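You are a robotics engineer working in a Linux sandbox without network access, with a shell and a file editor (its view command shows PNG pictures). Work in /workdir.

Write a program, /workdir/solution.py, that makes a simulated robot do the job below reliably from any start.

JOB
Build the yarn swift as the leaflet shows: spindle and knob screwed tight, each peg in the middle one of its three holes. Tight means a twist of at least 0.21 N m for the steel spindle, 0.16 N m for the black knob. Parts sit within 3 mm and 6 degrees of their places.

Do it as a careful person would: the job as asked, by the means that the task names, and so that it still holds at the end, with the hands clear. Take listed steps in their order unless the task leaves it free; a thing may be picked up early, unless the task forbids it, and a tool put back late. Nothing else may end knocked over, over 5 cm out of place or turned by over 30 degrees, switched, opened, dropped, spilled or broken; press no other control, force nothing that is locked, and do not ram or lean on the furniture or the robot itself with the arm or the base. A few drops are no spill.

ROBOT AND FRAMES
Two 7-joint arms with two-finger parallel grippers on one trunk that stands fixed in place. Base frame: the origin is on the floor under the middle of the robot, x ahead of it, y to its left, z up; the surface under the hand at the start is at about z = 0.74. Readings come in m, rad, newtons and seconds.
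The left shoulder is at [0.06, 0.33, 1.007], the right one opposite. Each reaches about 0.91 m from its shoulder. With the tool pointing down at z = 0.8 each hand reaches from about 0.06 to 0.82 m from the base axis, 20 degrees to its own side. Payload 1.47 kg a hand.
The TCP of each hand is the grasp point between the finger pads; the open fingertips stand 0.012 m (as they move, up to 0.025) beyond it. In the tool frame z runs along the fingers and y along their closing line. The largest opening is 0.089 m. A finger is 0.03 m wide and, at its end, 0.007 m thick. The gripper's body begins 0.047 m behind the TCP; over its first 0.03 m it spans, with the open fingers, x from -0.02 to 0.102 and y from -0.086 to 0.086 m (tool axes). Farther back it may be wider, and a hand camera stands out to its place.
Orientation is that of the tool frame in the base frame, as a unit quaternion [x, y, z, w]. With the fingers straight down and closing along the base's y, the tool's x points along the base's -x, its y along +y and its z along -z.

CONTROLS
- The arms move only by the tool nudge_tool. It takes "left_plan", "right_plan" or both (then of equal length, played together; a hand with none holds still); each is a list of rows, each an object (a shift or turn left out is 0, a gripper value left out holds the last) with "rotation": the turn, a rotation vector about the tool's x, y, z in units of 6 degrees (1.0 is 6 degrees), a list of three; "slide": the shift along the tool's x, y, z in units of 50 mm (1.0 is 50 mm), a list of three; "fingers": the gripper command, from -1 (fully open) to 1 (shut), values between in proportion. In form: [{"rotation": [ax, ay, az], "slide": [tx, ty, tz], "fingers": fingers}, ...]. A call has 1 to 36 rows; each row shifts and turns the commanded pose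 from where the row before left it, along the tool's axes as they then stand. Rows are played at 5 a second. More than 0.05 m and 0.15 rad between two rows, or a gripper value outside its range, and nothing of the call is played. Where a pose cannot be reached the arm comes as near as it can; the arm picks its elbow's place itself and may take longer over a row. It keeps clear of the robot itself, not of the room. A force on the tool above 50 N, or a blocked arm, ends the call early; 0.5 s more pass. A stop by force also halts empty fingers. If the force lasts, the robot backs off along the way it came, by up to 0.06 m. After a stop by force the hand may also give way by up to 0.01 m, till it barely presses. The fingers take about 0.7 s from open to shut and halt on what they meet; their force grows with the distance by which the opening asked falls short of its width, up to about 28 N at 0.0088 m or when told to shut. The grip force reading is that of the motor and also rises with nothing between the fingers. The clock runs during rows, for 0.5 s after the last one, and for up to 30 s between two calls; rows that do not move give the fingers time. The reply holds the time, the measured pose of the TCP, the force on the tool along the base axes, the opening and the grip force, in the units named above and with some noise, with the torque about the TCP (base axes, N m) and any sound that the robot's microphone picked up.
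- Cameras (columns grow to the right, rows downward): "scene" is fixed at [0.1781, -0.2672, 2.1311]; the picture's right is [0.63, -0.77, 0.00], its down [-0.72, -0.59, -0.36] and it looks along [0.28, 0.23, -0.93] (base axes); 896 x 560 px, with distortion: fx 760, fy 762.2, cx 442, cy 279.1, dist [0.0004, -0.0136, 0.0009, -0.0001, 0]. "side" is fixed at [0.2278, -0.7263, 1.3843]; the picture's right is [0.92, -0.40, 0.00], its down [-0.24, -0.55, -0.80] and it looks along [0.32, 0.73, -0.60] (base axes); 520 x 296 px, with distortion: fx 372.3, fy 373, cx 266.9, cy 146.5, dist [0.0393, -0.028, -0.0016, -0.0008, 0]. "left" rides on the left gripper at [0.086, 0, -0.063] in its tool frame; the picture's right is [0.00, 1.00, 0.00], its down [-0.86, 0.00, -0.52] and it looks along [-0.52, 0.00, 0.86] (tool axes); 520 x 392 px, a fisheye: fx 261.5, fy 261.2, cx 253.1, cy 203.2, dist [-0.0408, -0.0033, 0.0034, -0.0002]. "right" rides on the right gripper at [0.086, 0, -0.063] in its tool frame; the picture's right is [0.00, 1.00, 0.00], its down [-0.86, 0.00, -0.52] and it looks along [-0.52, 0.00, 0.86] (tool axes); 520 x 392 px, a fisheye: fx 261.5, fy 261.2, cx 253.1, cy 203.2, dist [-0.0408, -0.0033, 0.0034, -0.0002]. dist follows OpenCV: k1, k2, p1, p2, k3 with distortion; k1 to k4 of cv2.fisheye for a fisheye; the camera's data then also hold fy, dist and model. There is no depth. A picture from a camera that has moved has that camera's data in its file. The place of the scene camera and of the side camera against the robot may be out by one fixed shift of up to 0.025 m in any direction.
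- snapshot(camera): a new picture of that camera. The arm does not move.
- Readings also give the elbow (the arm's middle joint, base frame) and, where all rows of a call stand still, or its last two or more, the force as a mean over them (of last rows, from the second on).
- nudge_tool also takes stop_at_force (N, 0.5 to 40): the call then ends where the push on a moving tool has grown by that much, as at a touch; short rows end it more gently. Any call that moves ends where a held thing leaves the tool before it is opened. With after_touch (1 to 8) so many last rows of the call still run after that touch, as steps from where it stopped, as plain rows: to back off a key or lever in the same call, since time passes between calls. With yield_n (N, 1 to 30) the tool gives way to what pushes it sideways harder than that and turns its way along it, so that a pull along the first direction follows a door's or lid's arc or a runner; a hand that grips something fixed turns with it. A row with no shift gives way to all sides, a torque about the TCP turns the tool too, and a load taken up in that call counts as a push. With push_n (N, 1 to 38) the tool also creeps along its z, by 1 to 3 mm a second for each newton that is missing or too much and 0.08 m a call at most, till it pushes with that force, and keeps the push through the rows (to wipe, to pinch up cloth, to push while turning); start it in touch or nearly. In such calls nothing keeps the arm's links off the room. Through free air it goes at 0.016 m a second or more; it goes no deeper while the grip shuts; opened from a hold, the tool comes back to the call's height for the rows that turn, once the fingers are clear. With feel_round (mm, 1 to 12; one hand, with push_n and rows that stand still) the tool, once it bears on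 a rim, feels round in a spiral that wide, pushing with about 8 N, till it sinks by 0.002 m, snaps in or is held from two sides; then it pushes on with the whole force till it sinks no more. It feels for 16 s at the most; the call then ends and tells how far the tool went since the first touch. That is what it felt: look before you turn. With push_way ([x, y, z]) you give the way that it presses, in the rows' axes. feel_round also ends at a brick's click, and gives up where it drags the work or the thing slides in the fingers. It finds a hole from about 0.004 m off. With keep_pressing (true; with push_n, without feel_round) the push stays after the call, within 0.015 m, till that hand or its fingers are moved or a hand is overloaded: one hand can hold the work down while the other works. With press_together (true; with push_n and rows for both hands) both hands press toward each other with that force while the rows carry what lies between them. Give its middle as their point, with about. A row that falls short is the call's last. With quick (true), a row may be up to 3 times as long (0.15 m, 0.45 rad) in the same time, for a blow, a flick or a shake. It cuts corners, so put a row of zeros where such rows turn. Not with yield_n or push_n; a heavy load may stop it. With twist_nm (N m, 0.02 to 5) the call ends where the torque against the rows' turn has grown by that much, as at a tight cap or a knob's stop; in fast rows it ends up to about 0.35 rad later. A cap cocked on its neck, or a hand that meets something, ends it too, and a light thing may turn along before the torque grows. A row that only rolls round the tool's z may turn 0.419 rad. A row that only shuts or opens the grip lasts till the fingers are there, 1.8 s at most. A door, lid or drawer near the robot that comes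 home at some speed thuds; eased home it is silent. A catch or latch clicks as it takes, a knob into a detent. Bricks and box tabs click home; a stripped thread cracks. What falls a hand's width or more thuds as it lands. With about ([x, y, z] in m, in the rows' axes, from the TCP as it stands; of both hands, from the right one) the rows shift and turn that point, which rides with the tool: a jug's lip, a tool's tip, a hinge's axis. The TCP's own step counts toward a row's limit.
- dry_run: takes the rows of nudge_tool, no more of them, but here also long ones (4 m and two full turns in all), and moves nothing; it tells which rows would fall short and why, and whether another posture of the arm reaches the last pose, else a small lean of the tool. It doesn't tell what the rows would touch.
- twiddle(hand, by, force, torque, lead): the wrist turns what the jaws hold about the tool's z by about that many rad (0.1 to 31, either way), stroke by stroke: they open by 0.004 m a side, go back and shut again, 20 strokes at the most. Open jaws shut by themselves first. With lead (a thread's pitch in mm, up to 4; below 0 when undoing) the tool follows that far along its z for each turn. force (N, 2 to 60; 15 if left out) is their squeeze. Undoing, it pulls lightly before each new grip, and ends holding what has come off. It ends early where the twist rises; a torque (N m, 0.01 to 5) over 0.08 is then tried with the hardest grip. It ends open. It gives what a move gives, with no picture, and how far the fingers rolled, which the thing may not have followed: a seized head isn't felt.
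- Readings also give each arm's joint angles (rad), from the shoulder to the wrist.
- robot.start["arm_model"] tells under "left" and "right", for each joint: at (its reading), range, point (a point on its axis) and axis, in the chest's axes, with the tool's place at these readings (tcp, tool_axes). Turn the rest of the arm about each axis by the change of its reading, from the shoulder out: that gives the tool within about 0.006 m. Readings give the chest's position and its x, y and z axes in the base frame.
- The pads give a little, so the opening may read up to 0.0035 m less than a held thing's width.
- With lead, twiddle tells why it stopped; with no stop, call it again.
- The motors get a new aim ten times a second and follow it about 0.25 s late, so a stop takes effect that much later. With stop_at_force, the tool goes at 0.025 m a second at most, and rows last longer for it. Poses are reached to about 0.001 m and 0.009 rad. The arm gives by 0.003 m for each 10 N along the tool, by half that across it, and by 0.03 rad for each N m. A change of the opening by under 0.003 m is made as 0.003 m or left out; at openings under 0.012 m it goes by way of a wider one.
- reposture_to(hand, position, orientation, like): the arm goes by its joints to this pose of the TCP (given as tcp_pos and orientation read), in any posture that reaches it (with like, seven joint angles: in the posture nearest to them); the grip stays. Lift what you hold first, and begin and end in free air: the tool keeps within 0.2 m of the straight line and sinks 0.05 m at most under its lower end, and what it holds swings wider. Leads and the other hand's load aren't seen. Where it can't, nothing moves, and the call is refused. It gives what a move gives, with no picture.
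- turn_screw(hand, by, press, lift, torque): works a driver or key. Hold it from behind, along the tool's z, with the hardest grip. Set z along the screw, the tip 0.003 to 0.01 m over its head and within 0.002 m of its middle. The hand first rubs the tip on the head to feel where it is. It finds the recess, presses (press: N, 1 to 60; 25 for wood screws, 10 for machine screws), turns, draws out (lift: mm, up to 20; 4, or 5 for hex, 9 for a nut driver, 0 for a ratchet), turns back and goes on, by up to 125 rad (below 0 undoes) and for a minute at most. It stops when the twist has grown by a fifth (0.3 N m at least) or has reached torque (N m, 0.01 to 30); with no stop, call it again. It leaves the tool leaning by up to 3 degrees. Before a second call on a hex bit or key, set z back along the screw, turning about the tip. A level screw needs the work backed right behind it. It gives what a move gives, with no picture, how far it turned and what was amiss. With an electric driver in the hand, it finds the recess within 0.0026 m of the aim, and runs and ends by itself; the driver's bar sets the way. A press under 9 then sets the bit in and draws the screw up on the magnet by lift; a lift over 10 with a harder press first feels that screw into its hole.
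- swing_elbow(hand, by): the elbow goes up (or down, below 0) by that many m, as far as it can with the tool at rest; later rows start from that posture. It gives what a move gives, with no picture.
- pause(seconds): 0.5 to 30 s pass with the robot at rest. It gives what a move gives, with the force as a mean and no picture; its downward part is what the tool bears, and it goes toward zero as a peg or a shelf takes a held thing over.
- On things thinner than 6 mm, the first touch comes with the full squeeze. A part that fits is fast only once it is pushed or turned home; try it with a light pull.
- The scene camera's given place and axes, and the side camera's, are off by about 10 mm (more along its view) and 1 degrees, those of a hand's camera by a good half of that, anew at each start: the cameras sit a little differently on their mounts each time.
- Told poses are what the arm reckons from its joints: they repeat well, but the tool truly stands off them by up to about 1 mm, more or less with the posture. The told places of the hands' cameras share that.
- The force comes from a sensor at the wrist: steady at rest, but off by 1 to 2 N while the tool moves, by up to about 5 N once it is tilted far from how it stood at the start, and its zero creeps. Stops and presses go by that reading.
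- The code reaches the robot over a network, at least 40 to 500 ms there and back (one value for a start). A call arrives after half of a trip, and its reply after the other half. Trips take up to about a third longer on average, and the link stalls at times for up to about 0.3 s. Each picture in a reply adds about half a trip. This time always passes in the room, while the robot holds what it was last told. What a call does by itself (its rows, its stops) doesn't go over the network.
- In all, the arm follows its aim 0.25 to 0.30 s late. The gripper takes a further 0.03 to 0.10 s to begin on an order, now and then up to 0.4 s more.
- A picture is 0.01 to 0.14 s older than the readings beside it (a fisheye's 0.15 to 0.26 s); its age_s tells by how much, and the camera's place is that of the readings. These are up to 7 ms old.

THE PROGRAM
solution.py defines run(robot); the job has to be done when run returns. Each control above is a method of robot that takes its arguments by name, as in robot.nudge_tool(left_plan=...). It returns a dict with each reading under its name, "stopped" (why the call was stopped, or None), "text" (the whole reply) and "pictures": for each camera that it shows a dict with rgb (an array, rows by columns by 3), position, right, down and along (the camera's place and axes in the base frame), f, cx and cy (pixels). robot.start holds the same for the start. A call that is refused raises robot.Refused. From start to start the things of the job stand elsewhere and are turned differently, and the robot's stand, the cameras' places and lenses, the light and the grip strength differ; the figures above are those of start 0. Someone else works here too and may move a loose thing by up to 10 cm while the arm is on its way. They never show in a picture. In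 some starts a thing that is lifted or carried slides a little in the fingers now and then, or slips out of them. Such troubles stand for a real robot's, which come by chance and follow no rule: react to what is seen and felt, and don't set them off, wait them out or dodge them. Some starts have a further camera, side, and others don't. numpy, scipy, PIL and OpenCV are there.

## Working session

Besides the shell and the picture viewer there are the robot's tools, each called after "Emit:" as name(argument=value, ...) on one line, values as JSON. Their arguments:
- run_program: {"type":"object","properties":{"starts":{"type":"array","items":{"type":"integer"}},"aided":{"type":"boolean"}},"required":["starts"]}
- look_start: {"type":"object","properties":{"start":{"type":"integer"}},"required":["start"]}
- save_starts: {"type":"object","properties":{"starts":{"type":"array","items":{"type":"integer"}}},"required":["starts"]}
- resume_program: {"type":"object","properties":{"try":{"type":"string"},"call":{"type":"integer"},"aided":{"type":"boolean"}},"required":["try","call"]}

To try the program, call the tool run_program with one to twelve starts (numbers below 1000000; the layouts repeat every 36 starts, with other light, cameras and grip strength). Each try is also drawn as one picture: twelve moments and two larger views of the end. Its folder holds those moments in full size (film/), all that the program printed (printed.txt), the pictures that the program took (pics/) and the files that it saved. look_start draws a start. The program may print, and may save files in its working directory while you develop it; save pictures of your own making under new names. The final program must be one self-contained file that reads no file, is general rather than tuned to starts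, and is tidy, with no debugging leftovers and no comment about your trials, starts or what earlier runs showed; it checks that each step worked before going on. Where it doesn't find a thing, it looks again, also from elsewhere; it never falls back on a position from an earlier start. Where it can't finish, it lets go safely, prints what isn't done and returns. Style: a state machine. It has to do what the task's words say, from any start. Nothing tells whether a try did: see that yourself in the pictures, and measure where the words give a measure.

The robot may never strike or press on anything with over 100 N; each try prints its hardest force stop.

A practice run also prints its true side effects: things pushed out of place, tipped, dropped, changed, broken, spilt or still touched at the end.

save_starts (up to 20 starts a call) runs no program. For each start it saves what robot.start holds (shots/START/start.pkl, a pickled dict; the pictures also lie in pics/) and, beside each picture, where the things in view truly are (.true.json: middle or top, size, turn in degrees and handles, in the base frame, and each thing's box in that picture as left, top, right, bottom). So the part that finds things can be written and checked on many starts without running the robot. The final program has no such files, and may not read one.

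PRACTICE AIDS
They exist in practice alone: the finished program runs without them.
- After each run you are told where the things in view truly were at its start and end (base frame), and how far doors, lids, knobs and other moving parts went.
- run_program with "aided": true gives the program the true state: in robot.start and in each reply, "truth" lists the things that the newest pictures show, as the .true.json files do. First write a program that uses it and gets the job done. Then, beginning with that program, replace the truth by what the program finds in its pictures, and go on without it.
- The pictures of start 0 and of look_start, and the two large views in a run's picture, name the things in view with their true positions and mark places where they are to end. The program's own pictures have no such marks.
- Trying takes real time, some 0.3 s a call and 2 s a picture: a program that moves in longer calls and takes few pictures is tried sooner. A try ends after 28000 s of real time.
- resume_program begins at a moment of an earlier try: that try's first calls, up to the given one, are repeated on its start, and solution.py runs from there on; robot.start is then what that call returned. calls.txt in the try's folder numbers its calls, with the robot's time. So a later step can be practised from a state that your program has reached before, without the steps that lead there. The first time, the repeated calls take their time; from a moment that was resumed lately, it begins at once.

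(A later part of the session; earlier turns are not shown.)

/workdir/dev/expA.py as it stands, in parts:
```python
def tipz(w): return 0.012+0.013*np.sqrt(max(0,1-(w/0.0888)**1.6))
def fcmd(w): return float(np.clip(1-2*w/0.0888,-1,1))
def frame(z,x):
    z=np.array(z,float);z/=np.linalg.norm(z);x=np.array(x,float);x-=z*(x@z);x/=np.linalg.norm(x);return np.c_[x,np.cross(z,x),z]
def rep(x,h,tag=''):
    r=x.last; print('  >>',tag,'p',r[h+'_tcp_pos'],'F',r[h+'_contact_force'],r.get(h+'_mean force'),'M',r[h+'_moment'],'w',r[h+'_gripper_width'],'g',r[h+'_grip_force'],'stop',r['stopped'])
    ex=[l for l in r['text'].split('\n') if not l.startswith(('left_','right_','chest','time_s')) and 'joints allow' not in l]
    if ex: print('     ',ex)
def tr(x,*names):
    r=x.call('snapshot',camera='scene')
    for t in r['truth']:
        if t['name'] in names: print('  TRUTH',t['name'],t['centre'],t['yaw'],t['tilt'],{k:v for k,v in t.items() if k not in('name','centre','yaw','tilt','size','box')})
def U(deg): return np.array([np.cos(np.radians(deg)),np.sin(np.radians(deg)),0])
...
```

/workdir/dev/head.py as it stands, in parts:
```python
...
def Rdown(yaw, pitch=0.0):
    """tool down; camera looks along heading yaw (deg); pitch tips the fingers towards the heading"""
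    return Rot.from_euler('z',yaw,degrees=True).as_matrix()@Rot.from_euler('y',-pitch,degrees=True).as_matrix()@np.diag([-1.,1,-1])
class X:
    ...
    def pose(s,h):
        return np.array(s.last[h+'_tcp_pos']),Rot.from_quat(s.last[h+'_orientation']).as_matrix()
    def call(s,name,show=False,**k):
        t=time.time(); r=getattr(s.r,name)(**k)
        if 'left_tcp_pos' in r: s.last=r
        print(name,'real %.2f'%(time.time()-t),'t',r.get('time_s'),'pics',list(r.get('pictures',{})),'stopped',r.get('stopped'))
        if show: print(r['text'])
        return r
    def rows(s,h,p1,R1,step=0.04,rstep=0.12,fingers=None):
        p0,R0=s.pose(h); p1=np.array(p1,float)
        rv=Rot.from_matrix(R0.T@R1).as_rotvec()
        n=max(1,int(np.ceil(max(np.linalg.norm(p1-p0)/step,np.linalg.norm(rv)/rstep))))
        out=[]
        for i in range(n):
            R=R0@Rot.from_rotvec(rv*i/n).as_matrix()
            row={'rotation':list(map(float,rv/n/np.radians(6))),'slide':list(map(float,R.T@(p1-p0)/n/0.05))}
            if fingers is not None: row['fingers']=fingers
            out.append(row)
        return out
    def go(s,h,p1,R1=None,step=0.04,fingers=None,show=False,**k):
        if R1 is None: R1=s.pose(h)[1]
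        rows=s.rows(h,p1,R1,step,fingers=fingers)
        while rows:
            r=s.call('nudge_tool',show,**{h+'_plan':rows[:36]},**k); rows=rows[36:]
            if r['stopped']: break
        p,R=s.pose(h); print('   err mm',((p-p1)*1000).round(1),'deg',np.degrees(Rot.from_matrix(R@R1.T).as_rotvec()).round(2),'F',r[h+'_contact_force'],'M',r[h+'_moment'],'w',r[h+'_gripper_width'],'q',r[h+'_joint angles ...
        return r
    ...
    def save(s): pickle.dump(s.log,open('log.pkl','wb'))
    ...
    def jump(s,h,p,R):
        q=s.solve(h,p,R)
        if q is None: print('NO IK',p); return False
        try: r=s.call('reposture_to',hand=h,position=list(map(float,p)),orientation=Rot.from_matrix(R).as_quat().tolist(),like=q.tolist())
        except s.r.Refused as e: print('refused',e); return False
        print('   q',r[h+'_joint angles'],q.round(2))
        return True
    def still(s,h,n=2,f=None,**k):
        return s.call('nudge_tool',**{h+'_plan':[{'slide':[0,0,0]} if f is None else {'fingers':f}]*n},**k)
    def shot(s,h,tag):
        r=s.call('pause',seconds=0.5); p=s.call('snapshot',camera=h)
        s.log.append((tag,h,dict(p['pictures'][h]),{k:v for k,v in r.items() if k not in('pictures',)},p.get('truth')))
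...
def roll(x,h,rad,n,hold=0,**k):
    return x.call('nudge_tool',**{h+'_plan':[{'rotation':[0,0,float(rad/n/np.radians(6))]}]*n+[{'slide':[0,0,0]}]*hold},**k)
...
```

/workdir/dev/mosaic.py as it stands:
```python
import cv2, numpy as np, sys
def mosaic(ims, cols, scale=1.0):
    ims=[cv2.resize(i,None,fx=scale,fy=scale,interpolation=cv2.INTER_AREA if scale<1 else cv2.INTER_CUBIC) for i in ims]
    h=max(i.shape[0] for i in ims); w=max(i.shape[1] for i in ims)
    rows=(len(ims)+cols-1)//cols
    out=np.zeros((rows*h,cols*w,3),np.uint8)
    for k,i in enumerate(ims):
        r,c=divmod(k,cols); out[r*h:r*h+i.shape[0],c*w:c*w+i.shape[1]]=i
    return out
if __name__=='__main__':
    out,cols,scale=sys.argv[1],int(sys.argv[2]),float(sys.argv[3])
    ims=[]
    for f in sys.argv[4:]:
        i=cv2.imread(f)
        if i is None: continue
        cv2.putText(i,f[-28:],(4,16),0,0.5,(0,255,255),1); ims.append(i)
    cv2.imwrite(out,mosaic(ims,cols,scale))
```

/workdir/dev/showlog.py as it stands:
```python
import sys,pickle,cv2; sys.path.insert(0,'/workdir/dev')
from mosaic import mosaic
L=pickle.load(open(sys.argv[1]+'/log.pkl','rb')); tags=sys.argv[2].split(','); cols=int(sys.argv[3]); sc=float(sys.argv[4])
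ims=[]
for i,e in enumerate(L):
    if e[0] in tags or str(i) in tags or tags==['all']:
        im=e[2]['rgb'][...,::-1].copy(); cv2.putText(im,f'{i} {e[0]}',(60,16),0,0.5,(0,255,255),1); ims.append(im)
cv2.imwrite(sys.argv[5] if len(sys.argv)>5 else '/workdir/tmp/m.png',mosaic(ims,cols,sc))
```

Emit:
resume_program(try="006_start3", call=92, aided=true)

```text
start 3: the program ran to its end; ended at 299 s after 67 calls; force stops 0; side effects: sw foot0 is still touched; sw spindle is still touched; picture: runs/008_start3/film.png
truly, at the start (base frame, m): beech foot middle [0.607, 0.022, 0.753], turned 148.0 degrees; walnut foot middle [0.621, -0.109, 0.753], turned 14.0 degrees; beech arm middle [0.423, 0.133, 0.749], turned -83.0 degrees; walnut arm middle [0.56, -0.288, 0.749], turned 174.0 degrees; wooden spacer middle [0.733, -0.193, 0.753], turned 168.0 degrees; brass bearing ring middle [0.671, -0.389, 0.744], turned 9.0 degrees; brass bearing ring middle [0.383, -0.108, 0.744], turned -80.0 degrees; wooden peg middle [0.621, 0.239, 0.798], turned 104.0 degrees; wooden peg middle [0.633, 0.191, 0.798], turned 104.0 degrees; wooden peg middle [0.67, 0.251, 0.798], turned 104.0 degrees; wooden peg middle [0.682, 0.202, 0.798], turned 104.0 degrees; steel spindle middle [0.833, 0.262, 0.751], turned -58.0 degrees; black knob middle [0.758, 0.006, 0.75], turned -108.0 degrees; starched round mat middle [0.675, 0.57, 0.788], turned -79.0 degrees; drying stand middle [0.675, 0.57, 0.763], turned 90.0 degrees
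truly, at the end (base frame, m): beech foot middle [0.607, 0.024, 0.753], turned 149.0 degrees; walnut foot middle [0.608, 0.024, 0.753], turned 59.0 degrees; beech arm middle [0.423, 0.133, 0.749], turned -83.0 degrees; walnut arm middle [0.56, -0.288, 0.749], turned 174.0 degrees; wooden spacer middle [0.733, -0.193, 0.753], turned 168.0 degrees; brass bearing ring middle [0.671, -0.389, 0.744], turned 9.0 degrees; brass bearing ring middle [0.383, -0.108, 0.744], turned -80.0 degrees; wooden peg middle [0.621, 0.239, 0.798], turned 104.0 degrees; wooden peg middle [0.633, 0.191, 0.798], turned 104.0 degrees; wooden peg middle [0.67, 0.251, 0.798], turned 104.0 degrees; wooden peg middle [0.682, 0.202, 0.798], turned 104.0 degrees; steel spindle middle [0.607, 0.024, 0.799], turned -147.0 degrees; black knob middle [0.758, 0.006, 0.75], turned -108.0 degrees; peg block middle [0.676, 0.227, 0.753], turned -76.0 degrees; leaflet middle [0.944, -0.042, 0.873], turned -89.0 degrees
88 g 28.0 stop None
snapshot real 0.96 t None pics ['scene'] stopped None
  TRUTH steel spindle [0.607, 0.023, 0.799] -146.0 0 {'foot_top_z': [0.745, 0.853]}
nudge_tool real 1.96 t 288.9 pics [] stopped None
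  >> turn p [0.6018, 0.0154, 0.7951] F [-0.6, -3.3, 3.3] None M [-0.04, -0.05, 0.23] w 0.0288 g 28.7 stop None
pause real 2.37 t 289.9 pics [] stopped None
  >> rest p [0.6017, 0.0155, 0.7951] F [0.0, -3.0, 3.1] [0.04, -2.78, 2.96] M [-0.01, 0.07, 0.22] w 0.0288 g 27.6 stop None
snapshot real 0.90 t None pics ['scene'] stopped None
  TRUTH steel spindle [0.607, 0.023, 0.799] -147.0 0 {'foot_top_z': [0.745, 0.853]}
nudge_tool real 2.40 t 291.0 pics [] stopped None
  >> turn p [0.6013, 0.0158, 0.7951] F [0.0, -3.2, 2.1] None M [-0.06, -0.03, 0.16] w 0.0292 g 28.2 stop None
pause real 2.16 t 292.1 pics [] stopped None
  >> rest p [0.6013, 0.0158, 0.7951] F [1.1, -1.6, 1.1] [0.25, -2.43, 1.67] M [0.0, -0.04, 0.17] w 0.0292 g 27.4 stop None
snapshot real 0.84 t None pics ['scene'] stopped None
  TRUTH steel spindle [0.606, 0.023, 0.799] -147.0 0 {'foot_top_z': [0.745, 0.853]}
nudge_tool real 2.07 t 293.2 pics [] stopped None
  >> turn p [0.6006, 0.0157, 0.7951] F [0.0, -2.5, 1.3] None M [-0.09, -0.08, 0.21] w 0.0292 g 27.4 stop None
pause real 2.10 t 294.2 pics [] stopped None
  >> rest p [0.6007, 0.0159, 0.7951] F [-0.2, -2.4, 0.5] [0.05, -2.34, 0.79] M [-0.09, -0.02, 0.19] w 0.0292 g 27.5 stop None
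snapshot real 0.90 t None pics ['scene'] stopped None
  TRUTH steel spindle [0.607, 0.023, 0.799] -147.0 0 {'foot_top_z': [0.745, 0.853]}
nudge_tool real 2.03 t 295.3 pics [] stopped None
  >> turn p [0.6001, 0.0162, 0.7954] F [-1.3, -3.9, 1.9] None M [-0.08, -0.02, 0.24] w 0.0288 g 27.4 stop None
pause real 1.81 t 296.4 pics [] stopped None
  >> rest p [0.6004, 0.0164, 0.7954] F [-1.6, -3.6, 2.9] [-1.22, -3.34, 2.31] M [-0.14, -0.05, 0.2] w 0.0288 g 27.2 stop None
snapshot real 0.86 t None pics ['scene'] stopped None
  TRUTH steel spindle [0.608, 0.024, 0.799] -147.0 0 {'foot_top_z': [0.745, 0.853]}
nudge_tool real 1.82 t 297.5 pics [] stopped None
  >> turn p [0.5997, 0.017, 0.7952] F [-0.8, -3.1, 2.7] None M [-0.09, 0.04, 0.11] w 0.0288 g 27.7 stop None
pause real 1.98 t 298.6 pics [] stopped None
  >> rest p [0.5997, 0.017, 0.7952] F [-0.1, -2.1, 1.8] [-0.76, -2.99, 2.62] M [-0.14, -0.02, -0.07] w 0.0288 g 28.0 stop None
snapshot real 0.88 t None pics ['scene'] stopped None
  TRUTH steel spindle [0.607, 0.024, 0.799] -147.0 0 {'foot_top_z': [0.745, 0.853]}
```

```bash
cd /workdir; grep -E ">> |TRUTH steel|^\[|^      " runs/008_start3/printed.txt | sed -E 's/p \[[^]]*\]//; s/\{.*//' | cut -c1-170 | head -70
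```

```text
  >> grip  F [0.0, -1.0, 0.4] [-0.03, -0.55, 0.43] M [-0.01, -0.08, 0.04] w 0.008 g 27.6 stop None
  >> shaft 0.05  F [0.2, -0.4, 0.3] None M [0.02, 0.01, -0.04] w 0.008 g 27.8 stop stopped in row 2 (right hand): the torque grew by the amount asked; the commanded pose 
      ['stopped in row 2 (right hand): the torque grew by the amount asked; the commanded pose is now the measured one']
  >> shaft 0.08  F [0.0, 0.3, 0.4] None M [-0.04, -0.02, -0.04] w 0.0076 g 27.6 stop stopped in row 4 (right hand): the torque grew by the amount asked; the commanded pos
      ['stopped in row 4 (right hand): the torque grew by the amount asked; the commanded pose is now the measured one']
  >> shaft 0.12  F [0.1, -0.1, 0.0] None M [0.01, 0.02, 0.01] w 0.008 g 28.1 stop None
  >> shaft 0.16  F [0.1, 0.0, 0.0] None M [0.0, -0.01, 0.02] w 0.008 g 28.1 stop None
  >> shaft 0.20  F [0.3, 0.1, 0.4] None M [-0.03, -0.03, 0.02] w 0.008 g 27.8 stop None
  >> at  F [0.4, -0.1, 0.2] None M [-0.02, 0.03, 0.06] w 0.0452 g 0.0 stop None
  >> grip  F [1.4, -1.4, 2.4] [0.5, -0.82, 1.49] M [-0.02, 0.03, 0.04] w 0.0292 g 27.6 stop None
  >> turn  F [0.5, -1.3, 2.8] None M [-0.05, -0.02, 0.15] w 0.0292 g 27.7 stop None
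  >> rest  F [0.1, -1.0, 2.9] [0.04, -1.52, 3.2] M [-0.02, -0.16, -0.01] w 0.0292 g 27.8 stop None
  TRUTH steel spindle [0.607, 0.023, 0.799] -138.0 0 
  >> turn  F [-0.3, -2.5, 3.5] None M [-0.11, -0.02, 0.14] w 0.0292 g 27.9 stop None
  >> rest  F [-1.0, -3.2, 4.1] [-0.68, -2.76, 3.75] M [-0.03, 0.07, 0.18] w 0.0292 g 27.3 stop None
  TRUTH steel spindle [0.607, 0.023, 0.799] -138.0 0 
  >> turn  F [-1.3, -3.0, 3.6] None M [0.01, 0.05, 0.12] w 0.0292 g 28.0 stop None
  >> rest  F [-0.5, -1.9, 2.5] [-0.95, -2.41, 3.14] M [-0.05, -0.19, -0.01] w 0.0292 g 28.4 stop None
  TRUTH steel spindle [0.607, 0.023, 0.799] -141.0 0 
  >> turn  F [0.0, -2.8, 1.9] None M [-0.06, -0.04, 0.18] w 0.0288 g 28.2 stop None
  >> rest  F [0.1, -3.5, 1.3] [0.02, -2.95, 1.32] M [-0.08, 0.05, 0.26] w 0.0288 g 28.1 stop None
  TRUTH steel spindle [0.607, 0.024, 0.799] -144.0 0 
  >> turn  F [0.3, -1.6, 1.5] None M [-0.05, -0.04, 0.13] w 0.0288 g 28.1 stop None
  >> rest  F [-0.4, -1.0, 2.2] [-0.19, -1.37, 2.45] M [-0.03, -0.2, -0.03] w 0.0288 g 27.8 stop None
  TRUTH steel spindle [0.607, 0.023, 0.799] -144.0 0 
  >> turn  F [-1.0, -2.8, 4.2] None M [-0.04, 0.1, 0.27] w 0.0292 g 28.2 stop None
  >> rest  F [-0.6, -2.6, 4.1] [-0.44, -2.16, 3.53] M [-0.05, 0.11, 0.28] w 0.0292 g 27.4 stop None
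  TRUTH steel spindle [0.607, 0.023, 0.799] -145.0 0 
  >> turn  F [-1.3, -2.6, 3.6] None M [-0.03, -0.01, 0.33] w 0.0292 g 27.7 stop None
  >> rest  F [-0.6, -1.7, 3.2] [-0.83, -2.01, 3.35] M [0.03, 0.03, 0.15] w 0.0292 g 27.9 stop None
  TRUTH steel spindle [0.607, 0.022, 0.799] -146.0 0 
  >> turn  F [0.4, -2.8, 1.9] None M [-0.05, -0.03, 0.29] w 0.0292 g 27.8 stop None
  >> rest  F [0.1, -0.9, 2.7] [0.35, -2.6, 1.68] M [-0.06, -0.07, 0.23] w 0.0292 g 27.9 stop None
  TRUTH steel spindle [0.607, 0.023, 0.799] -147.0 0 
  >> turn  F [-0.2, -2.4, 2.8] None M [-0.05, 0.01, 0.14] w 0.0292 g 27.9 stop None
  >> rest  F [-0.6, -2.7, 3.2] [-0.45, -2.76, 3.14] M [-0.07, -0.04, 0.11] w 0.0288 g 28.1 stop None
  TRUTH steel spindle [0.607, 0.023, 0.799] -146.0 0 
  >> turn  F [-0.4, -2.5, 3.1] None M [-0.13, -0.05, 0.12] w 0.0288 g 27.8 stop None
  >> rest  F [0.1, -1.8, 2.6] [-0.82, -2.99, 3.57] M [-0.12, -0.04, 0.0] w 0.0288 g 27.6 stop None
  TRUTH steel spindle [0.607, 0.023, 0.799] -146.0 0 
  >> turn  F [0.6, -2.1, 2.2] None M [0.0, -0.09, 0.1] w 0.0288 g 28.0 stop None
  >> rest  F [-0.2, -3.4, 4.0] [0.46, -2.48, 2.9] M [0.0, -0.01, 0.23] w 0.0288 g 28.0 stop None
  TRUTH steel spindle [0.607, 0.023, 0.799] -146.0 0 
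  >> turn  F [-0.6, -3.3, 3.3] None M [-0.04, -0.05, 0.23] w 0.0288 g 28.7 stop None
  >> rest  F [0.0, -3.0, 3.1] [0.04, -2.78, 2.96] M [-0.01, 0.07, 0.22] w 0.0288 g 27.6 stop None
  TRUTH steel spindle [0.607, 0.023, 0.799] -147.0 0 
  >> turn  F [0.0, -3.2, 2.1] None M [-0.06, -0.03, 0.16] w 0.0292 g 28.2 stop None
  >> rest  F [1.1, -1.6, 1.1] [0.25, -2.43, 1.67] M [0.0, -0.04, 0.17] w 0.0292 g 27.4 stop None
  TRUTH steel spindle [0.606, 0.023, 0.799] -147.0 0 
  >> turn  F [0.0, -2.5, 1.3] None M [-0.09, -0.08, 0.21] w 0.0292 g 27.4 stop None
  >> rest  F [-0.2, -2.4, 0.5] [0.05, -2.34, 0.79] M [-0.09, -0.02, 0.19] w 0.0292 g 27.5 stop None
  TRUTH steel spindle [0.607, 0.023, 0.799] -147.0 0 
  >> turn  F [-1.3, -3.9, 1.9] None M [-0.08, -0.02, 0.24] w 0.0288 g 27.4 stop None
  >> rest  F [-1.6, -3.6, 2.9] [-1.22, -3.34, 2.31] M [-0.14, -0.05, 0.2] w 0.0288 g 27.2 stop None
  TRUTH steel spindle [0.608, 0.024, 0.799] -147.0 0 
  >> turn  F [-0.8, -3.1, 2.7] None M [-0.09, 0.04, 0.11] w 0.0288 g 27.7 stop None
  >> rest  F [-0.1, -2.1, 1.8] [-0.76, -2.99, 2.62] M [-0.14, -0.02, -0.07] w 0.0288 g 28.0 stop None
  TRUTH steel spindle [0.607, 0.024, 0.799] -147.0 0 
```

```bash
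cd /workdir
python3 - <<'E'
s=open('/workdir/dev/expA.py').read()
s=s.replace("def tipz(w): return 0.012+0.013*np.sqrt(max(0,1-(w/0.0888)**1.6))","def tipz(w): return 0.012+np.sqrt(.055**2-(.035465-(.0888-w)/2)**2)-.042039")
s+='''
def pick(x,h,p,R,w,up=0.96):
    p=np.array(p,float)
    x.go(h,np.r_[x.pose(h)[0][:2],up]); x.jump(h,np.r_[p[:2],up],R); x.go(h,p+0.03*Z,R,fingers=fcmd(w+0.018)); x.still(h); x.shot(h,'pre')
    x.go(h,p,R,step=0.004,stop_at_force=4); x.still(h,1,1.0); rep(x,h,'grip'); x.go(h,p+0.03*Z,R,step=0.01); x.shot(h,'held'); x.go(h,np.r_[p[:2],up],R,step=0.03); rep(x,h,'lifted')
def put(x,h,p,R,w,above,force=4,release=True,up=0.96):
    p=np.array(p,float)
    x.go(h,np.r_[p[:2],up],R,step=0.03); x.go(h,p+above*Z,R,step=0.02); x.still(h); x.go(h,p+above*Z,R); x.shot(h,'over'); rep(x,h,'over')
    x.go(h,p-0.004*Z,R,step=0.003,stop_at_force=force); rep(x,h,'down, left mm %.1f'%((x.pose(h)[0][2]-p[2])*1000))
    if release: x.still(h,1,fcmd(w+0.012)); x.go(h,x.pose(h)[0]+0.07*Z,R,step=0.02); x.shot(h,'after')
'''
open('/workdir/dev/expA.py','w').write(s)
E
cat dev/startmodel.py dev/kin.py dev/explib.py dev/expA.py > dev/head.py; cp dev/head.py solution.py; cat >> solution.py <<'E'
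def run(robot):
    x=X(robot); T=0.0246
    try:
        c=np.array([0.6068,0.0228,0])
        x.still('left',1,fcmd(0.06)); x.go('left',x.pose('left')[0]+[-0.03,0.03,0.15]); x.go('left',[0.42,0.3,0.98],Rdown(200))
        h='right'
        R=frame([0.3,0.14,-1],[0.9,0.42,0]); pick(x,h,np.array([0.758,0.0065,0.754])-0.015*R[:,2],R,0.03)
        put(x,h,np.array([0.46,-0.17,0.754])-0.015*R[:,2],R,0.03,0.01)
        pick(x,h,[0.733,-0.1927,0.752+T],Rdown(240),0.028); put(x,h,c+(0.782+0.012+T)*Z,Rdown(200),0.028,0.076); tr(x,'wooden spacer')
        pick(x,h,[0.3824,-0.1074,0.7415+T],Rdown(200),0.027); put(x,h,c+(0.808+0.0015+T)*Z,Rdown(200),0.027,0.05); tr(x,'brass bearing ring')
        x.go(h,[0.45,-0.25,0.98])
        h='left'
        pick(x,h,np.array([0.4224,0.134,0.742+T])-0.035*U(-83.45),Rdown(-83.45+180),0.028); put(x,h,c-0.035*U(-45)+(0.816+0.002+T)*Z,Rdown(135),0.028,0.042); tr(x,'beech arm')
        x.go(h,[0.42,0.3,0.98])
        h='right'
        pick(x,h,np.array([0.5597,-0.2874,0.742+T])-0.04*U(-5.85),Rdown(174.15),0.028); put(x,h,c-0.04*U(45)+(0.816+0.002+T)*Z,Rdown(225),0.028,0.042); tr(x,'beech arm','walnut arm')
        pick(x,h,[0.671,-0.3881,0.7415+T],Rdown(200),0.027); put(x,h,c+(0.834+0.0015+T)*Z,Rdown(200),0.027,0.025); tr(x,'brass bearing ring')
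        pick(x,h,[0.46,-0.17,0.748+T],Rdown(200),0.03); put(x,h,c+(0.843+0.008+T)*Z,Rdown(200),0.03,0.016,release=False); x.shot(h,'on'); tr(x,'black knob'); x.call('pause',seconds=0.5)
    finally:
        x.save()
E
```

```text
(no output)
```

Emit:
resume_program(try="006_start3", call=92, aided=true)

```text
start 3: the program ran to its end; ended at 445 s after 171 calls; force stops 0; side effects: sw knob is still touched; picture: runs/009_start3/film.png
truly, at the start (base frame, m): beech foot middle [0.607, 0.022, 0.753], turned 148.0 degrees; walnut foot middle [0.621, -0.109, 0.753], turned 14.0 degrees; beech arm middle [0.423, 0.133, 0.749], turned -83.0 degrees; walnut arm middle [0.56, -0.288, 0.749], turned 174.0 degrees; wooden spacer middle [0.733, -0.193, 0.753], turned 168.0 degrees; brass bearing ring middle [0.671, -0.389, 0.744], turned 9.0 degrees; brass bearing ring middle [0.383, -0.108, 0.744], turned -80.0 degrees; wooden peg middle [0.621, 0.239, 0.798], turned 104.0 degrees; wooden peg middle [0.633, 0.191, 0.798], turned 104.0 degrees; wooden peg middle [0.67, 0.251, 0.798], turned 104.0 degrees; wooden peg middle [0.682, 0.202, 0.798], turned 104.0 degrees; steel spindle middle [0.833, 0.262, 0.751], turned -58.0 degrees; black knob middle [0.758, 0.006, 0.75], turned -108.0 degrees; starched round mat middle [0.675, 0.57, 0.788], turned -79.0 degrees; drying stand middle [0.675, 0.57, 0.763], turned 90.0 degrees
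truly, at the end (base frame, m): beech foot middle [0.606, 0.022, 0.753], turned 148.0 degrees; walnut foot middle [0.607, 0.023, 0.753], turned 58.0 degrees; beech arm middle [0.442, 0.216, 0.749], turned -86.0 degrees; walnut arm middle [0.606, 0.023, 0.79], turned -134.0 degrees; wooden spacer middle [0.764, -0.135, 0.753], turned 131.0 degrees; brass bearing ring middle [0.606, 0.022, 0.803], turned -7.0 degrees; brass bearing ring middle [0.607, 0.022, 0.786], turned -91.0 degrees; wooden peg middle [0.621, 0.239, 0.798], turned 104.0 degrees; wooden peg middle [0.633, 0.191, 0.798], turned 104.0 degrees; wooden peg middle [0.67, 0.251, 0.798], turned 104.0 degrees; wooden peg middle [0.682, 0.202, 0.798], turned 104.0 degrees; steel spindle middle [0.606, 0.022, 0.799], turned -135.0 degrees; black knob middle [0.607, 0.022, 0.861], turned -108.0 degrees; peg block middle [0.676, 0.227, 0.753], turned -76.0 degrees; leaflet middle [0.944, -0.042, 0.873], turned -89.0 degrees; starched round mat middle [0.675, 0.57, 0.788], turned -79.0 degrees
e
   err mm [-0.5 -0.6  0. ] deg [0.   0.   0.04] F [0.2, -0.2, 0.0] M [0.04, 0.03, -0.02] w 0.03 q [0.297, 0.155, 0.082, 2.388, -0.024, 0.6, 0.047]
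pause real 1.01 t 431.8 pics [] stopped None
snapshot real 0.61 t None pics ['right'] stopped None
nudge_tool real 2.33 t 433.9 pics [] stopped None
   err mm [0.3 0.  0.3] deg [0.   0.   0.04] F [0.2, -0.3, -0.3] M [0.05, 0.03, 0.0] w 0.03 q [0.288, -0.119, 0.089, 2.19, 0.01, 1.07, 0.021]
  >> lifted p [0.4603, -0.17, 0.9603] F [0.2, -0.3, -0.3] None M [0.05, 0.03, 0.0] w 0.03 g 28.0 stop None
nudge_tool real 2.69 t 436.3 pics [] stopped None
   err mm [-0.6 -0.4  1.5] deg [ 0.02 -0.11  0.04] F [0.0, -0.3, 0.4] M [0.06, 0.01, 0.0] w 0.03 q [0.475, 0.67, 0.161, 1.117, -0.101, 1.358, 0.274]
nudge_tool real 1.56 t 437.6 pics [] stopped None
   err mm [ 0.7  0.  -0.3] deg [ 0.13 -0.09 -0.08] F [0.3, -0.1, 0.5] M [0.01, 0.06, -0.01] w 0.03 q [0.468, 0.705, 0.155, 1.264, -0.108, 1.178, 0.281]
nudge_tool real 1.00 t 438.6 pics [] stopped None
nudge_tool real 0.83 t 439.4 pics [] stopped None
   err mm [-0.6  0.1 -0.1] deg [ 0.13 -0.09  0.04] F [0.2, 0.0, 0.2] M [-0.01, 0.04, -0.01] w 0.03 q [0.469, 0.7, 0.157, 1.271, -0.108, 1.178, 0.281]
pause real 1.05 t 440.5 pics [] stopped None
snapshot real 0.64 t None pics ['right'] stopped None
  >> over p [0.6064, 0.0229, 0.8915] F [0.2, 0.0, 0.2] [0.2, 0.03, 0.24] M [-0.01, 0.03, -0.01] w 0.03 g 28.2 stop None
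nudge_tool real 2.86 t 442.2 pics [] stopped stopped in row 5 (right hand): the force on the tool changed by as much as was asked; the commanded pose now lies on the row's line, as far along as the tool got
   err mm [-0.4  0.2 12. ] deg [ 0.13 -0.09  0.04] F [-0.1, -0.6, 0.7] M [0.05, 0.02, 0.0] w 0.03 q [0.469, 0.707, 0.155, 1.281, -0.11, 1.159, 0.283]
  >> down, left mm 8.0 p [0.6064, 0.023, 0.8836] F [-0.1, -0.6, 0.7] None M [0.05, 0.02, 0.0] w 0.03 g 27.7 stop stopped in row 5 (right hand): the force on the tool changed by as much as was asked; the commanded pose now lies on the row's line, as far along as the tool got
      ["stopped in row 5 (right hand): the force on the tool changed by as much as was asked; the commanded pose now lies on the row's line, as far along as the tool got"]
pause real 2.08 t 443.3 pics [] stopped None
snapshot real 0.64 t None pics ['right'] stopped None
snapshot real 1.04 t None pics ['scene'] stopped None
  TRUTH black knob [0.607, 0.022, 0.861] -108.0 0 {'foot_top_z': [0.851, 0.871]}
pause real 1.75 t 444.6 pics [] stopped None
```

```bash
cd /workdir; grep -E ">> (grip|down|lifted)|TRUTH|NO IK|refus" runs/009_start3/printed.txt | sed -E 's/stop stopped.*/STOP/' | cut -c1-170 | head -70; python3 dev/showlog.py runs/009_start3 held,over,after,on 6 0.62; tail -3 runs/009_start3/calls.txt
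```

```text
  >> grip p [0.7538, 0.0043, 0.7689] F [-0.3, 0.4, 0.9] [-0.21, 0.37, 0.66] M [-0.08, -0.03, -0.03] w 0.0296 g 27.6 stop None
  >> lifted p [0.7532, 0.0054, 0.9599] F [-0.1, -0.1, -0.2] None M [0.0, -0.02, -0.01] w 0.0296 g 28.0 stop None
  >> down, left mm 0.5 p [0.456, -0.1719, 0.7687] F [-0.7, -0.2, 0.7] None M [0.01, -0.07, -0.01] w 0.0296 g 27.3 STOP
  >> grip p [0.7329, -0.1923, 0.7755] F [-0.1, 0.2, 0.4] [-0.03, 0.16, 0.46] M [-0.03, -0.02, 0.0] w 0.026 g 27.9 stop None
  >> lifted p [0.7323, -0.1936, 0.9412] F [-0.1, 0.3, -0.1] None M [-0.05, -0.04, 0.0] w 0.0 g 23.0 STOP
  >> down, left mm 59.6 p [0.6067, 0.0233, 0.8782] F [-0.5, -0.1, 0.9] None M [-0.03, -0.03, -0.01] w 0.0 g 22.0 STOP
  TRUTH wooden spacer [0.764, -0.135, 0.753] 131.0 180 {'foot_top_z': [0.74, 0.766]}
  >> grip p [0.3823, -0.1072, 0.766] F [-0.1, -0.1, 0.4] [-0.16, -0.14, 0.31] M [0.04, -0.01, -0.01] w 0.0264 g 28.1 stop None
  >> lifted p [0.3817, -0.1072, 0.9599] F [0.0, -0.1, -0.1] None M [0.01, 0.01, -0.01] w 0.0264 g 27.6 stop None
  >> down, left mm -3.4 p [0.6065, 0.0233, 0.8307] F [-0.2, 0.0, -0.3] None M [-0.01, -0.04, 0.0] w 0.0264 g 27.5 stop None
  TRUTH brass bearing ring [0.671, -0.389, 0.744] 9.0 0 {'foot_top_z': [0.74, 0.748]}
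  TRUTH brass bearing ring [0.607, 0.022, 0.786] -91.0 0 {'foot_top_z': [0.782, 0.79]}
  >> grip p [0.4187, 0.169, 0.7734] F [0.3, 0.1, 0.0] [0.58, 0.16, 0.75] M [-0.02, 0.07, -0.02] w 0.0 g 22.2 stop None
  >> lifted p [0.4176, 0.1684, 0.9602] F [0.3, -0.2, -0.3] None M [0.02, 0.06, -0.03] w 0.0 g 22.3 stop None
  >> down, left mm -4.7 p [0.5821, 0.0473, 0.8379] F [0.5, 0.1, -0.1] None M [-0.02, 0.07, -0.02] w 0.0 g 23.1 stop None
  TRUTH beech arm [0.442, 0.216, 0.749] -86.0 0 {'foot_top_z': [0.74, 0.758]}
  >> grip p [0.5199, -0.2835, 0.7669] F [0.2, -0.2, 0.3] [0.04, -0.17, 0.32] M [0.0, -0.1, 0.0] w 0.028 g 27.8 stop None
  >> lifted p [0.5189, -0.2833, 0.9598] F [0.2, 0.0, -1.2] None M [-0.02, 0.05, 0.0] w 0.028 g 27.9 stop None
  >> down, left mm -4.2 p [0.5787, -0.0054, 0.8384] F [-0.1, -0.3, -0.5] None M [0.02, 0.01, 0.0] w 0.028 g 28.4 stop None
  TRUTH beech arm [0.442, 0.216, 0.749] -86.0 0 {'foot_top_z': [0.74, 0.758]}
  TRUTH walnut arm [0.607, 0.023, 0.79] -134.0 0 {'foot_top_z': [0.781, 0.799]}
  >> grip p [0.6713, -0.3888, 0.7655] F [-0.3, -0.3, 0.5] [-0.13, -0.05, 0.51] M [0.04, -0.01, 0.0] w 0.0264 g 28.1 stop None
  >> lifted p [0.6706, -0.3884, 0.9592] F [0.1, -0.2, -0.4] None M [0.03, 0.03, 0.0] w 0.0264 g 28.1 stop None
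  >> down, left mm -4.4 p [0.6067, 0.0228, 0.8557] F [-0.1, -0.1, -0.1] None M [0.03, 0.0, -0.01] w 0.0264 g 28.1 stop None
  TRUTH brass bearing ring [0.607, 0.022, 0.803] -7.0 0 {'foot_top_z': [0.799, 0.807]}
  TRUTH brass bearing ring [0.607, 0.022, 0.786] -91.0 0 {'foot_top_z': [0.782, 0.79]}
  >> grip p [0.46, -0.1694, 0.7725] F [0.2, -0.2, 0.4] [0.22, -0.2, 0.35] M [0.04, 0.04, 0.01] w 0.03 g 28.4 stop None
  >> lifted p [0.4603, -0.17, 0.9603] F [0.2, -0.3, -0.3] None M [0.05, 0.03, 0.0] w 0.03 g 28.0 stop None
  >> down, left mm 8.0 p [0.6064, 0.023, 0.8836] F [-0.1, -0.6, 0.7] None M [0.05, 0.02, 0.0] w 0.03 g 27.7 STOP
  TRUTH black knob [0.607, 0.022, 0.861] -108.0 0 {'foot_top_z': [0.851, 0.871]}
261 443.4 s snapshot
262 443.5 s snapshot
263 444.6 s pause
```

View /workdir/tmp/m.png

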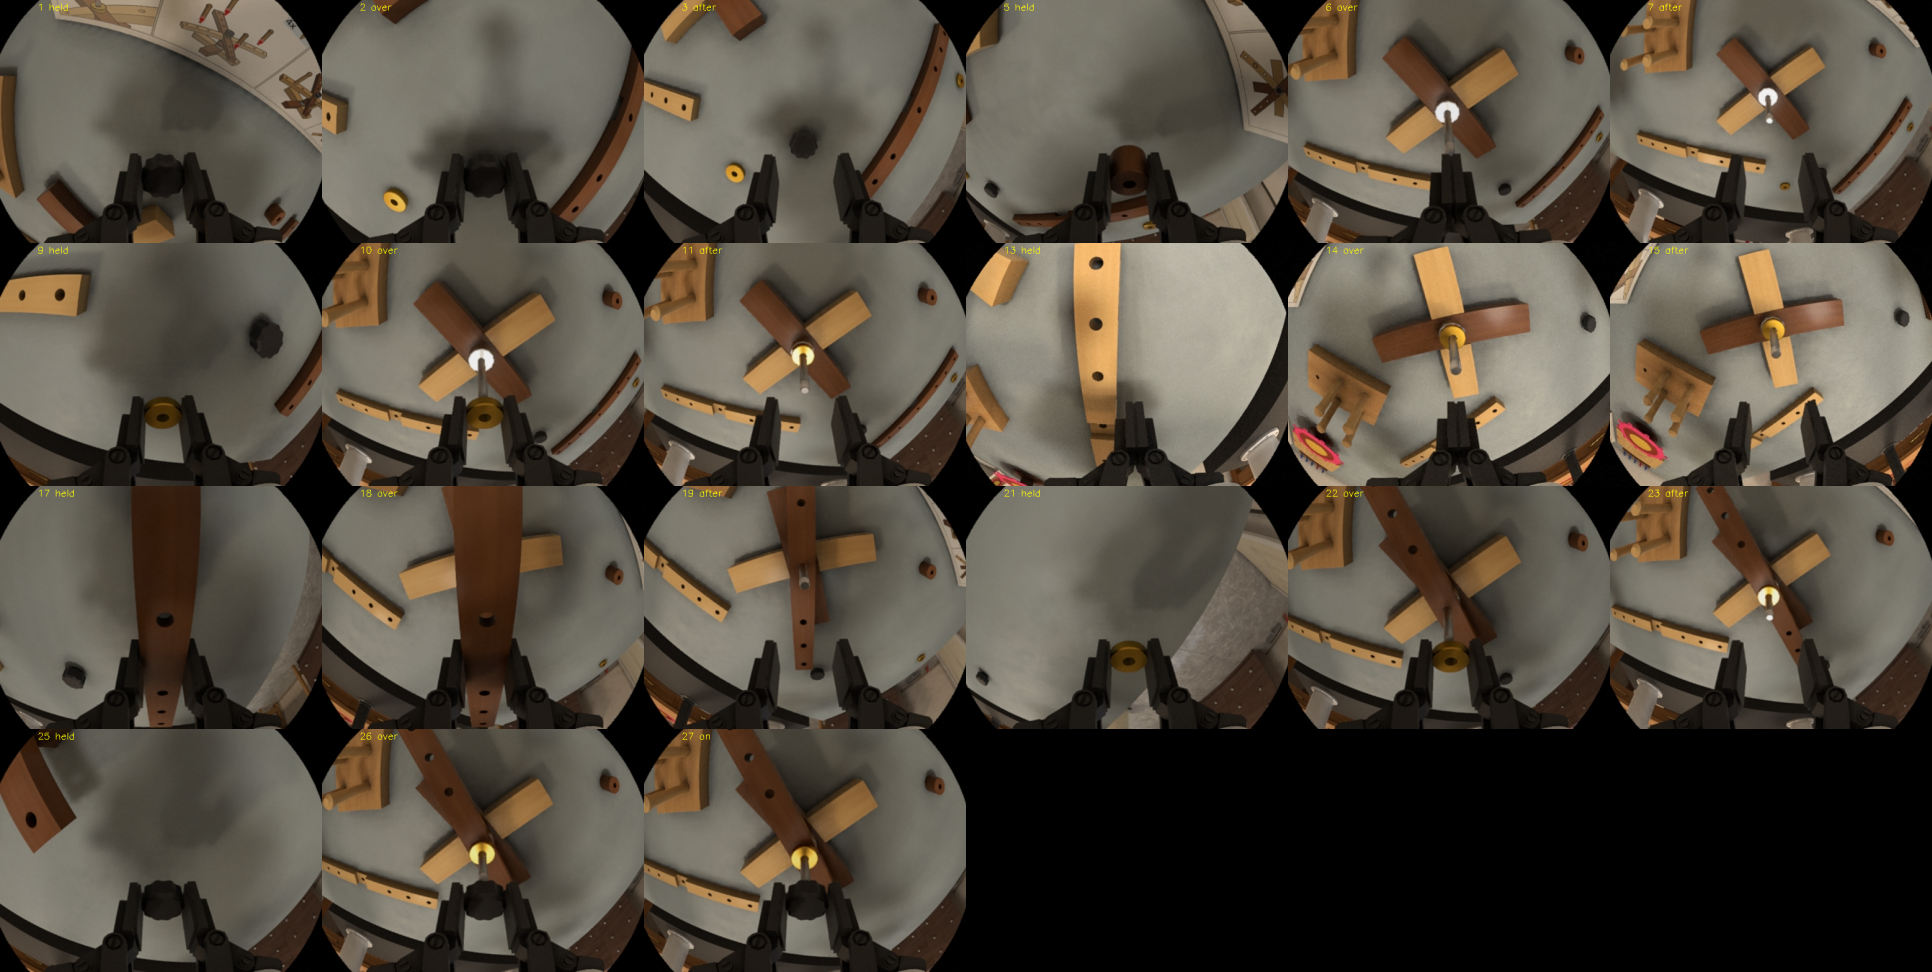

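```bash
cd /workdir; grep -n -B7 -A2 -E "lifted p \[0.7323" runs/009_start3/printed.txt | cut -c1-260; python3 - <<'E'
import pickle
L=pickle.load(open('/workdir/runs/009_start3/log.pkl','rb'))
for i,e in enumerate(L[:15]):
    print(i,e[0],e[3]['time_s'],[(t['centre'],t['yaw']) for t in e[4] if t['name']=='beech arm'])
E
grep -n -B12 -E "grip p \[0.4187" runs/009_start3/printed.txt | cut -c1-200
```

```text
57-  >> grip p [0.7329, -0.1923, 0.7755] F [-0.1, 0.2, 0.4] [-0.03, 0.16, 0.46] M [-0.03, -0.02, 0.0] w 0.026 g 27.9 stop None
58-nudge_tool real 1.73 t 284.3 pics [] stopped None
59-   err mm [0.3 0.4 0.6] deg [-0.04 -0.16 -0.16] F [0.0, 0.1, 0.0] M [-0.02, -0.01, -0.01] w 0.026 q [0.202, 0.951, 0.0, 1.073, -0.002, 1.115, -0.843]
60-pause real 1.26 t 285.4 pics [] stopped None
61-snapshot real 0.58 t None pics ['right'] stopped None
62-nudge_tool real 2.01 t 287.2 pics [] stopped stopped in row 6 (right hand): the held thing left the tool; the commanded pose is now the measured one
63-   err mm [ -0.7  -0.9 -18.8] deg [ 0.    0.   -0.16] F [-0.1, 0.3, -0.1] M [-0.05, -0.04, 0.0] w 0.0 q [0.197, 0.892, 0.007, 0.794, -0.007, 1.456, -0.843]
64:  >> lifted p [0.7323, -0.1936, 0.9412] F [-0.1, 0.3, -0.1] None M [-0.05, -0.04, 0.0] w 0.0 g 23.0 stop stopped in row 6 (right hand): the held thing left the tool; the commanded pose is now the measured one
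65-      ['heard: thud', 'stopped in row 6 (right hand): the held thing left the tool; the commanded pose is now the measured one']
66-nudge_tool real 1.94 t 289.6 pics [] stopped None
0 pre 249.3 [([0.423, 0.133, 0.749], -83.0)]
1 held 255.2 [([0.423, 0.133, 0.749], -83.0)]
2 over 265.5 [([0.423, 0.133, 0.749], -83.0)]
3 after 271.1 [([0.423, 0.133, 0.749], -83.0)]
4 pre 279.1 [([0.423, 0.133, 0.749], -83.0)]
5 held 285.4 [([0.423, 0.133, 0.749], -83.0)]
6 over 293.8 [([0.423, 0.133, 0.749], -83.0)]
7 after 299.6 [([0.423, 0.133, 0.749], -83.0)]
8 pre 306.4 [([0.423, 0.133, 0.749], -83.0)]
9 held 312.3 [([0.423, 0.133, 0.749], -83.0)]
10 over 321.0 [([0.423, 0.133, 0.749], -83.0)]
11 after 328.9 [([0.423, 0.133, 0.749], -83.0)]
12 pre 339.7 [([0.463, 0.22, 0.749], -84.0)]
13 held 345.6 [([0.442, 0.216, 0.749], -86.0)]
14 over 353.8 [([0.442, 0.216, 0.749], -86.0)]
130-nudge_tool real 0.50 t 332.4 pics [] stopped None
131-   err mm [ 0.3 -0.5  0.1] deg [0. 0. 0.] F [0.5, 0.1, 0.1] M [-0.03, 0.08, -0.03] w 0.0604 q [-1.019, 0.82, 1.707, 1.96, 2.316, -1.407, -1.859]
132-reposture_to real 2.08 t 336.0 pics [] stopped None
133-   q [0.414, -0.248, 0.007, 2.321, 0.005, 1.066, -1.035] [ 0.42 -0.25  0.    2.32  0.    1.07 -1.03]
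134-nudge_tool real 1.19 t 337.6 pics [] stopped None
135-   err mm [-0.4  0.3 -1. ] deg [ 0.24  0.09 -0.23] F [0.8, -0.1, 0.0] M [0.01, 0.12, -0.02] w 0.0464 q [0.408, 0.072, 0.014, 2.525, -0.003, 0.548, -1.035]
136-nudge_tool real 0.74 t 338.6 pics [] stopped None
137-pause real 0.57 t 339.7 pics [] stopped None
138-snapshot real 0.56 t None pics ['left'] stopped None
139-nudge_tool real 1.97 t 342.1 pics [] stopped stopped in row 8 (left hand): the force on the tool changed by as much as was asked; the commanded pose now lies on the row's line, as far along as the
140-   err mm [0.8 0.6 7.2] deg [ 0.09 -0.08 -0.23] F [0.3, 0.3, 1.0] M [-0.02, 0.06, -0.02] w 0.0464 q [0.405, 0.138, 0.016, 2.531, -0.01, 0.471, -1.031]
141-nudge_tool real 1.54 t 343.3 pics [] stopped None
142:  >> grip p [0.4187, 0.169, 0.7734] F [0.3, 0.1, 0.0] [0.58, 0.16, 0.75] M [-0.02, 0.07, -0.02] w 0.0 g 22.2 stop None
```

```bash
cd /workdir
cp dev/head.py solution.py; cat >> solution.py <<'E'
def run(robot):
    x=X(robot); T=0.0246; h='right'
    try:
        x.go('left',[0.42,0.3,0.98])
        for k in range(8):
            j=x.last["right_joint angles"][6]; rad=min(4.0,2.8-j) if False else 2.5
            r=x.call('nudge_tool',right_plan=[{'rotation':[0,0,rad/10/np.radians(6)]}]*10,push_n=3,twist_nm=0.12); rep(x,h,'stroke'); print(r['right_joint angles']); tr(x,'black knob','beech foot','steel spindle')
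            if r['stopped']:
                for t in (0.15,0.2,0.25):
                    x.call('nudge_tool',right_plan=[{'rotation':[0,0,0.3]}]*6,push_n=15,twist_nm=t); rep(x,h,'tight %.2f'%t); tr(x,'black knob','beech foot','steel spindle')
                break
            x.still(h,1,fcmd(0.04)); roll(x,h,-5.0 if k==0 else -rad,13); x.still(h,1,1.0); rep(x,h,'regrip')
            if k==0:
                r=x.call('nudge_tool',right_plan=[{'rotation':[0,0,rad/10/np.radians(6)]}]*10,push_n=3,twist_nm=0.12); rep(x,h,'stroke')
        x.still(h,1,fcmd(0.045)); x.go(h,x.pose(h)[0]+0.08*Z); x.shot(h,'after'); x.go(h,[0.45,-0.25,0.98])
        h='left'; R=Rdown(239); p=np.array([0.6213,0.2395,0.766+0.012+0.025])
        x.jump(h,np.r_[p[:2],0.97],R); x.go(h,p+0.08*Z,R,fingers=fcmd(0.03)); x.shot(h,'pre')
        x.go(h,p,R,step=0.005,stop_at_force=4); rep(x,h,'at'); x.still(h,1,1.0); rep(x,h,'grip'); x.shot(h,'at')
        for k in range(5):
            x.go(h,p+0.004*(k+1)*Z,R,step=0.002); rep(x,h,'pull')
        x.go(h,p+0.12*Z,R,step=0.02); x.shot(h,'held'); rep(x,h,'lifted'); tr(x,'wooden peg','peg block','walnut arm')
        x.go(h,[0.45,0.2,0.93],R); x.shot(h,'held'); x.go(h,[0.50,-0.03,0.90],Rdown(200)); x.shot(h,'held'); x.call('pause',seconds=0.5)
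    finally:
        x.save()
E
```

```text
(no output)
```

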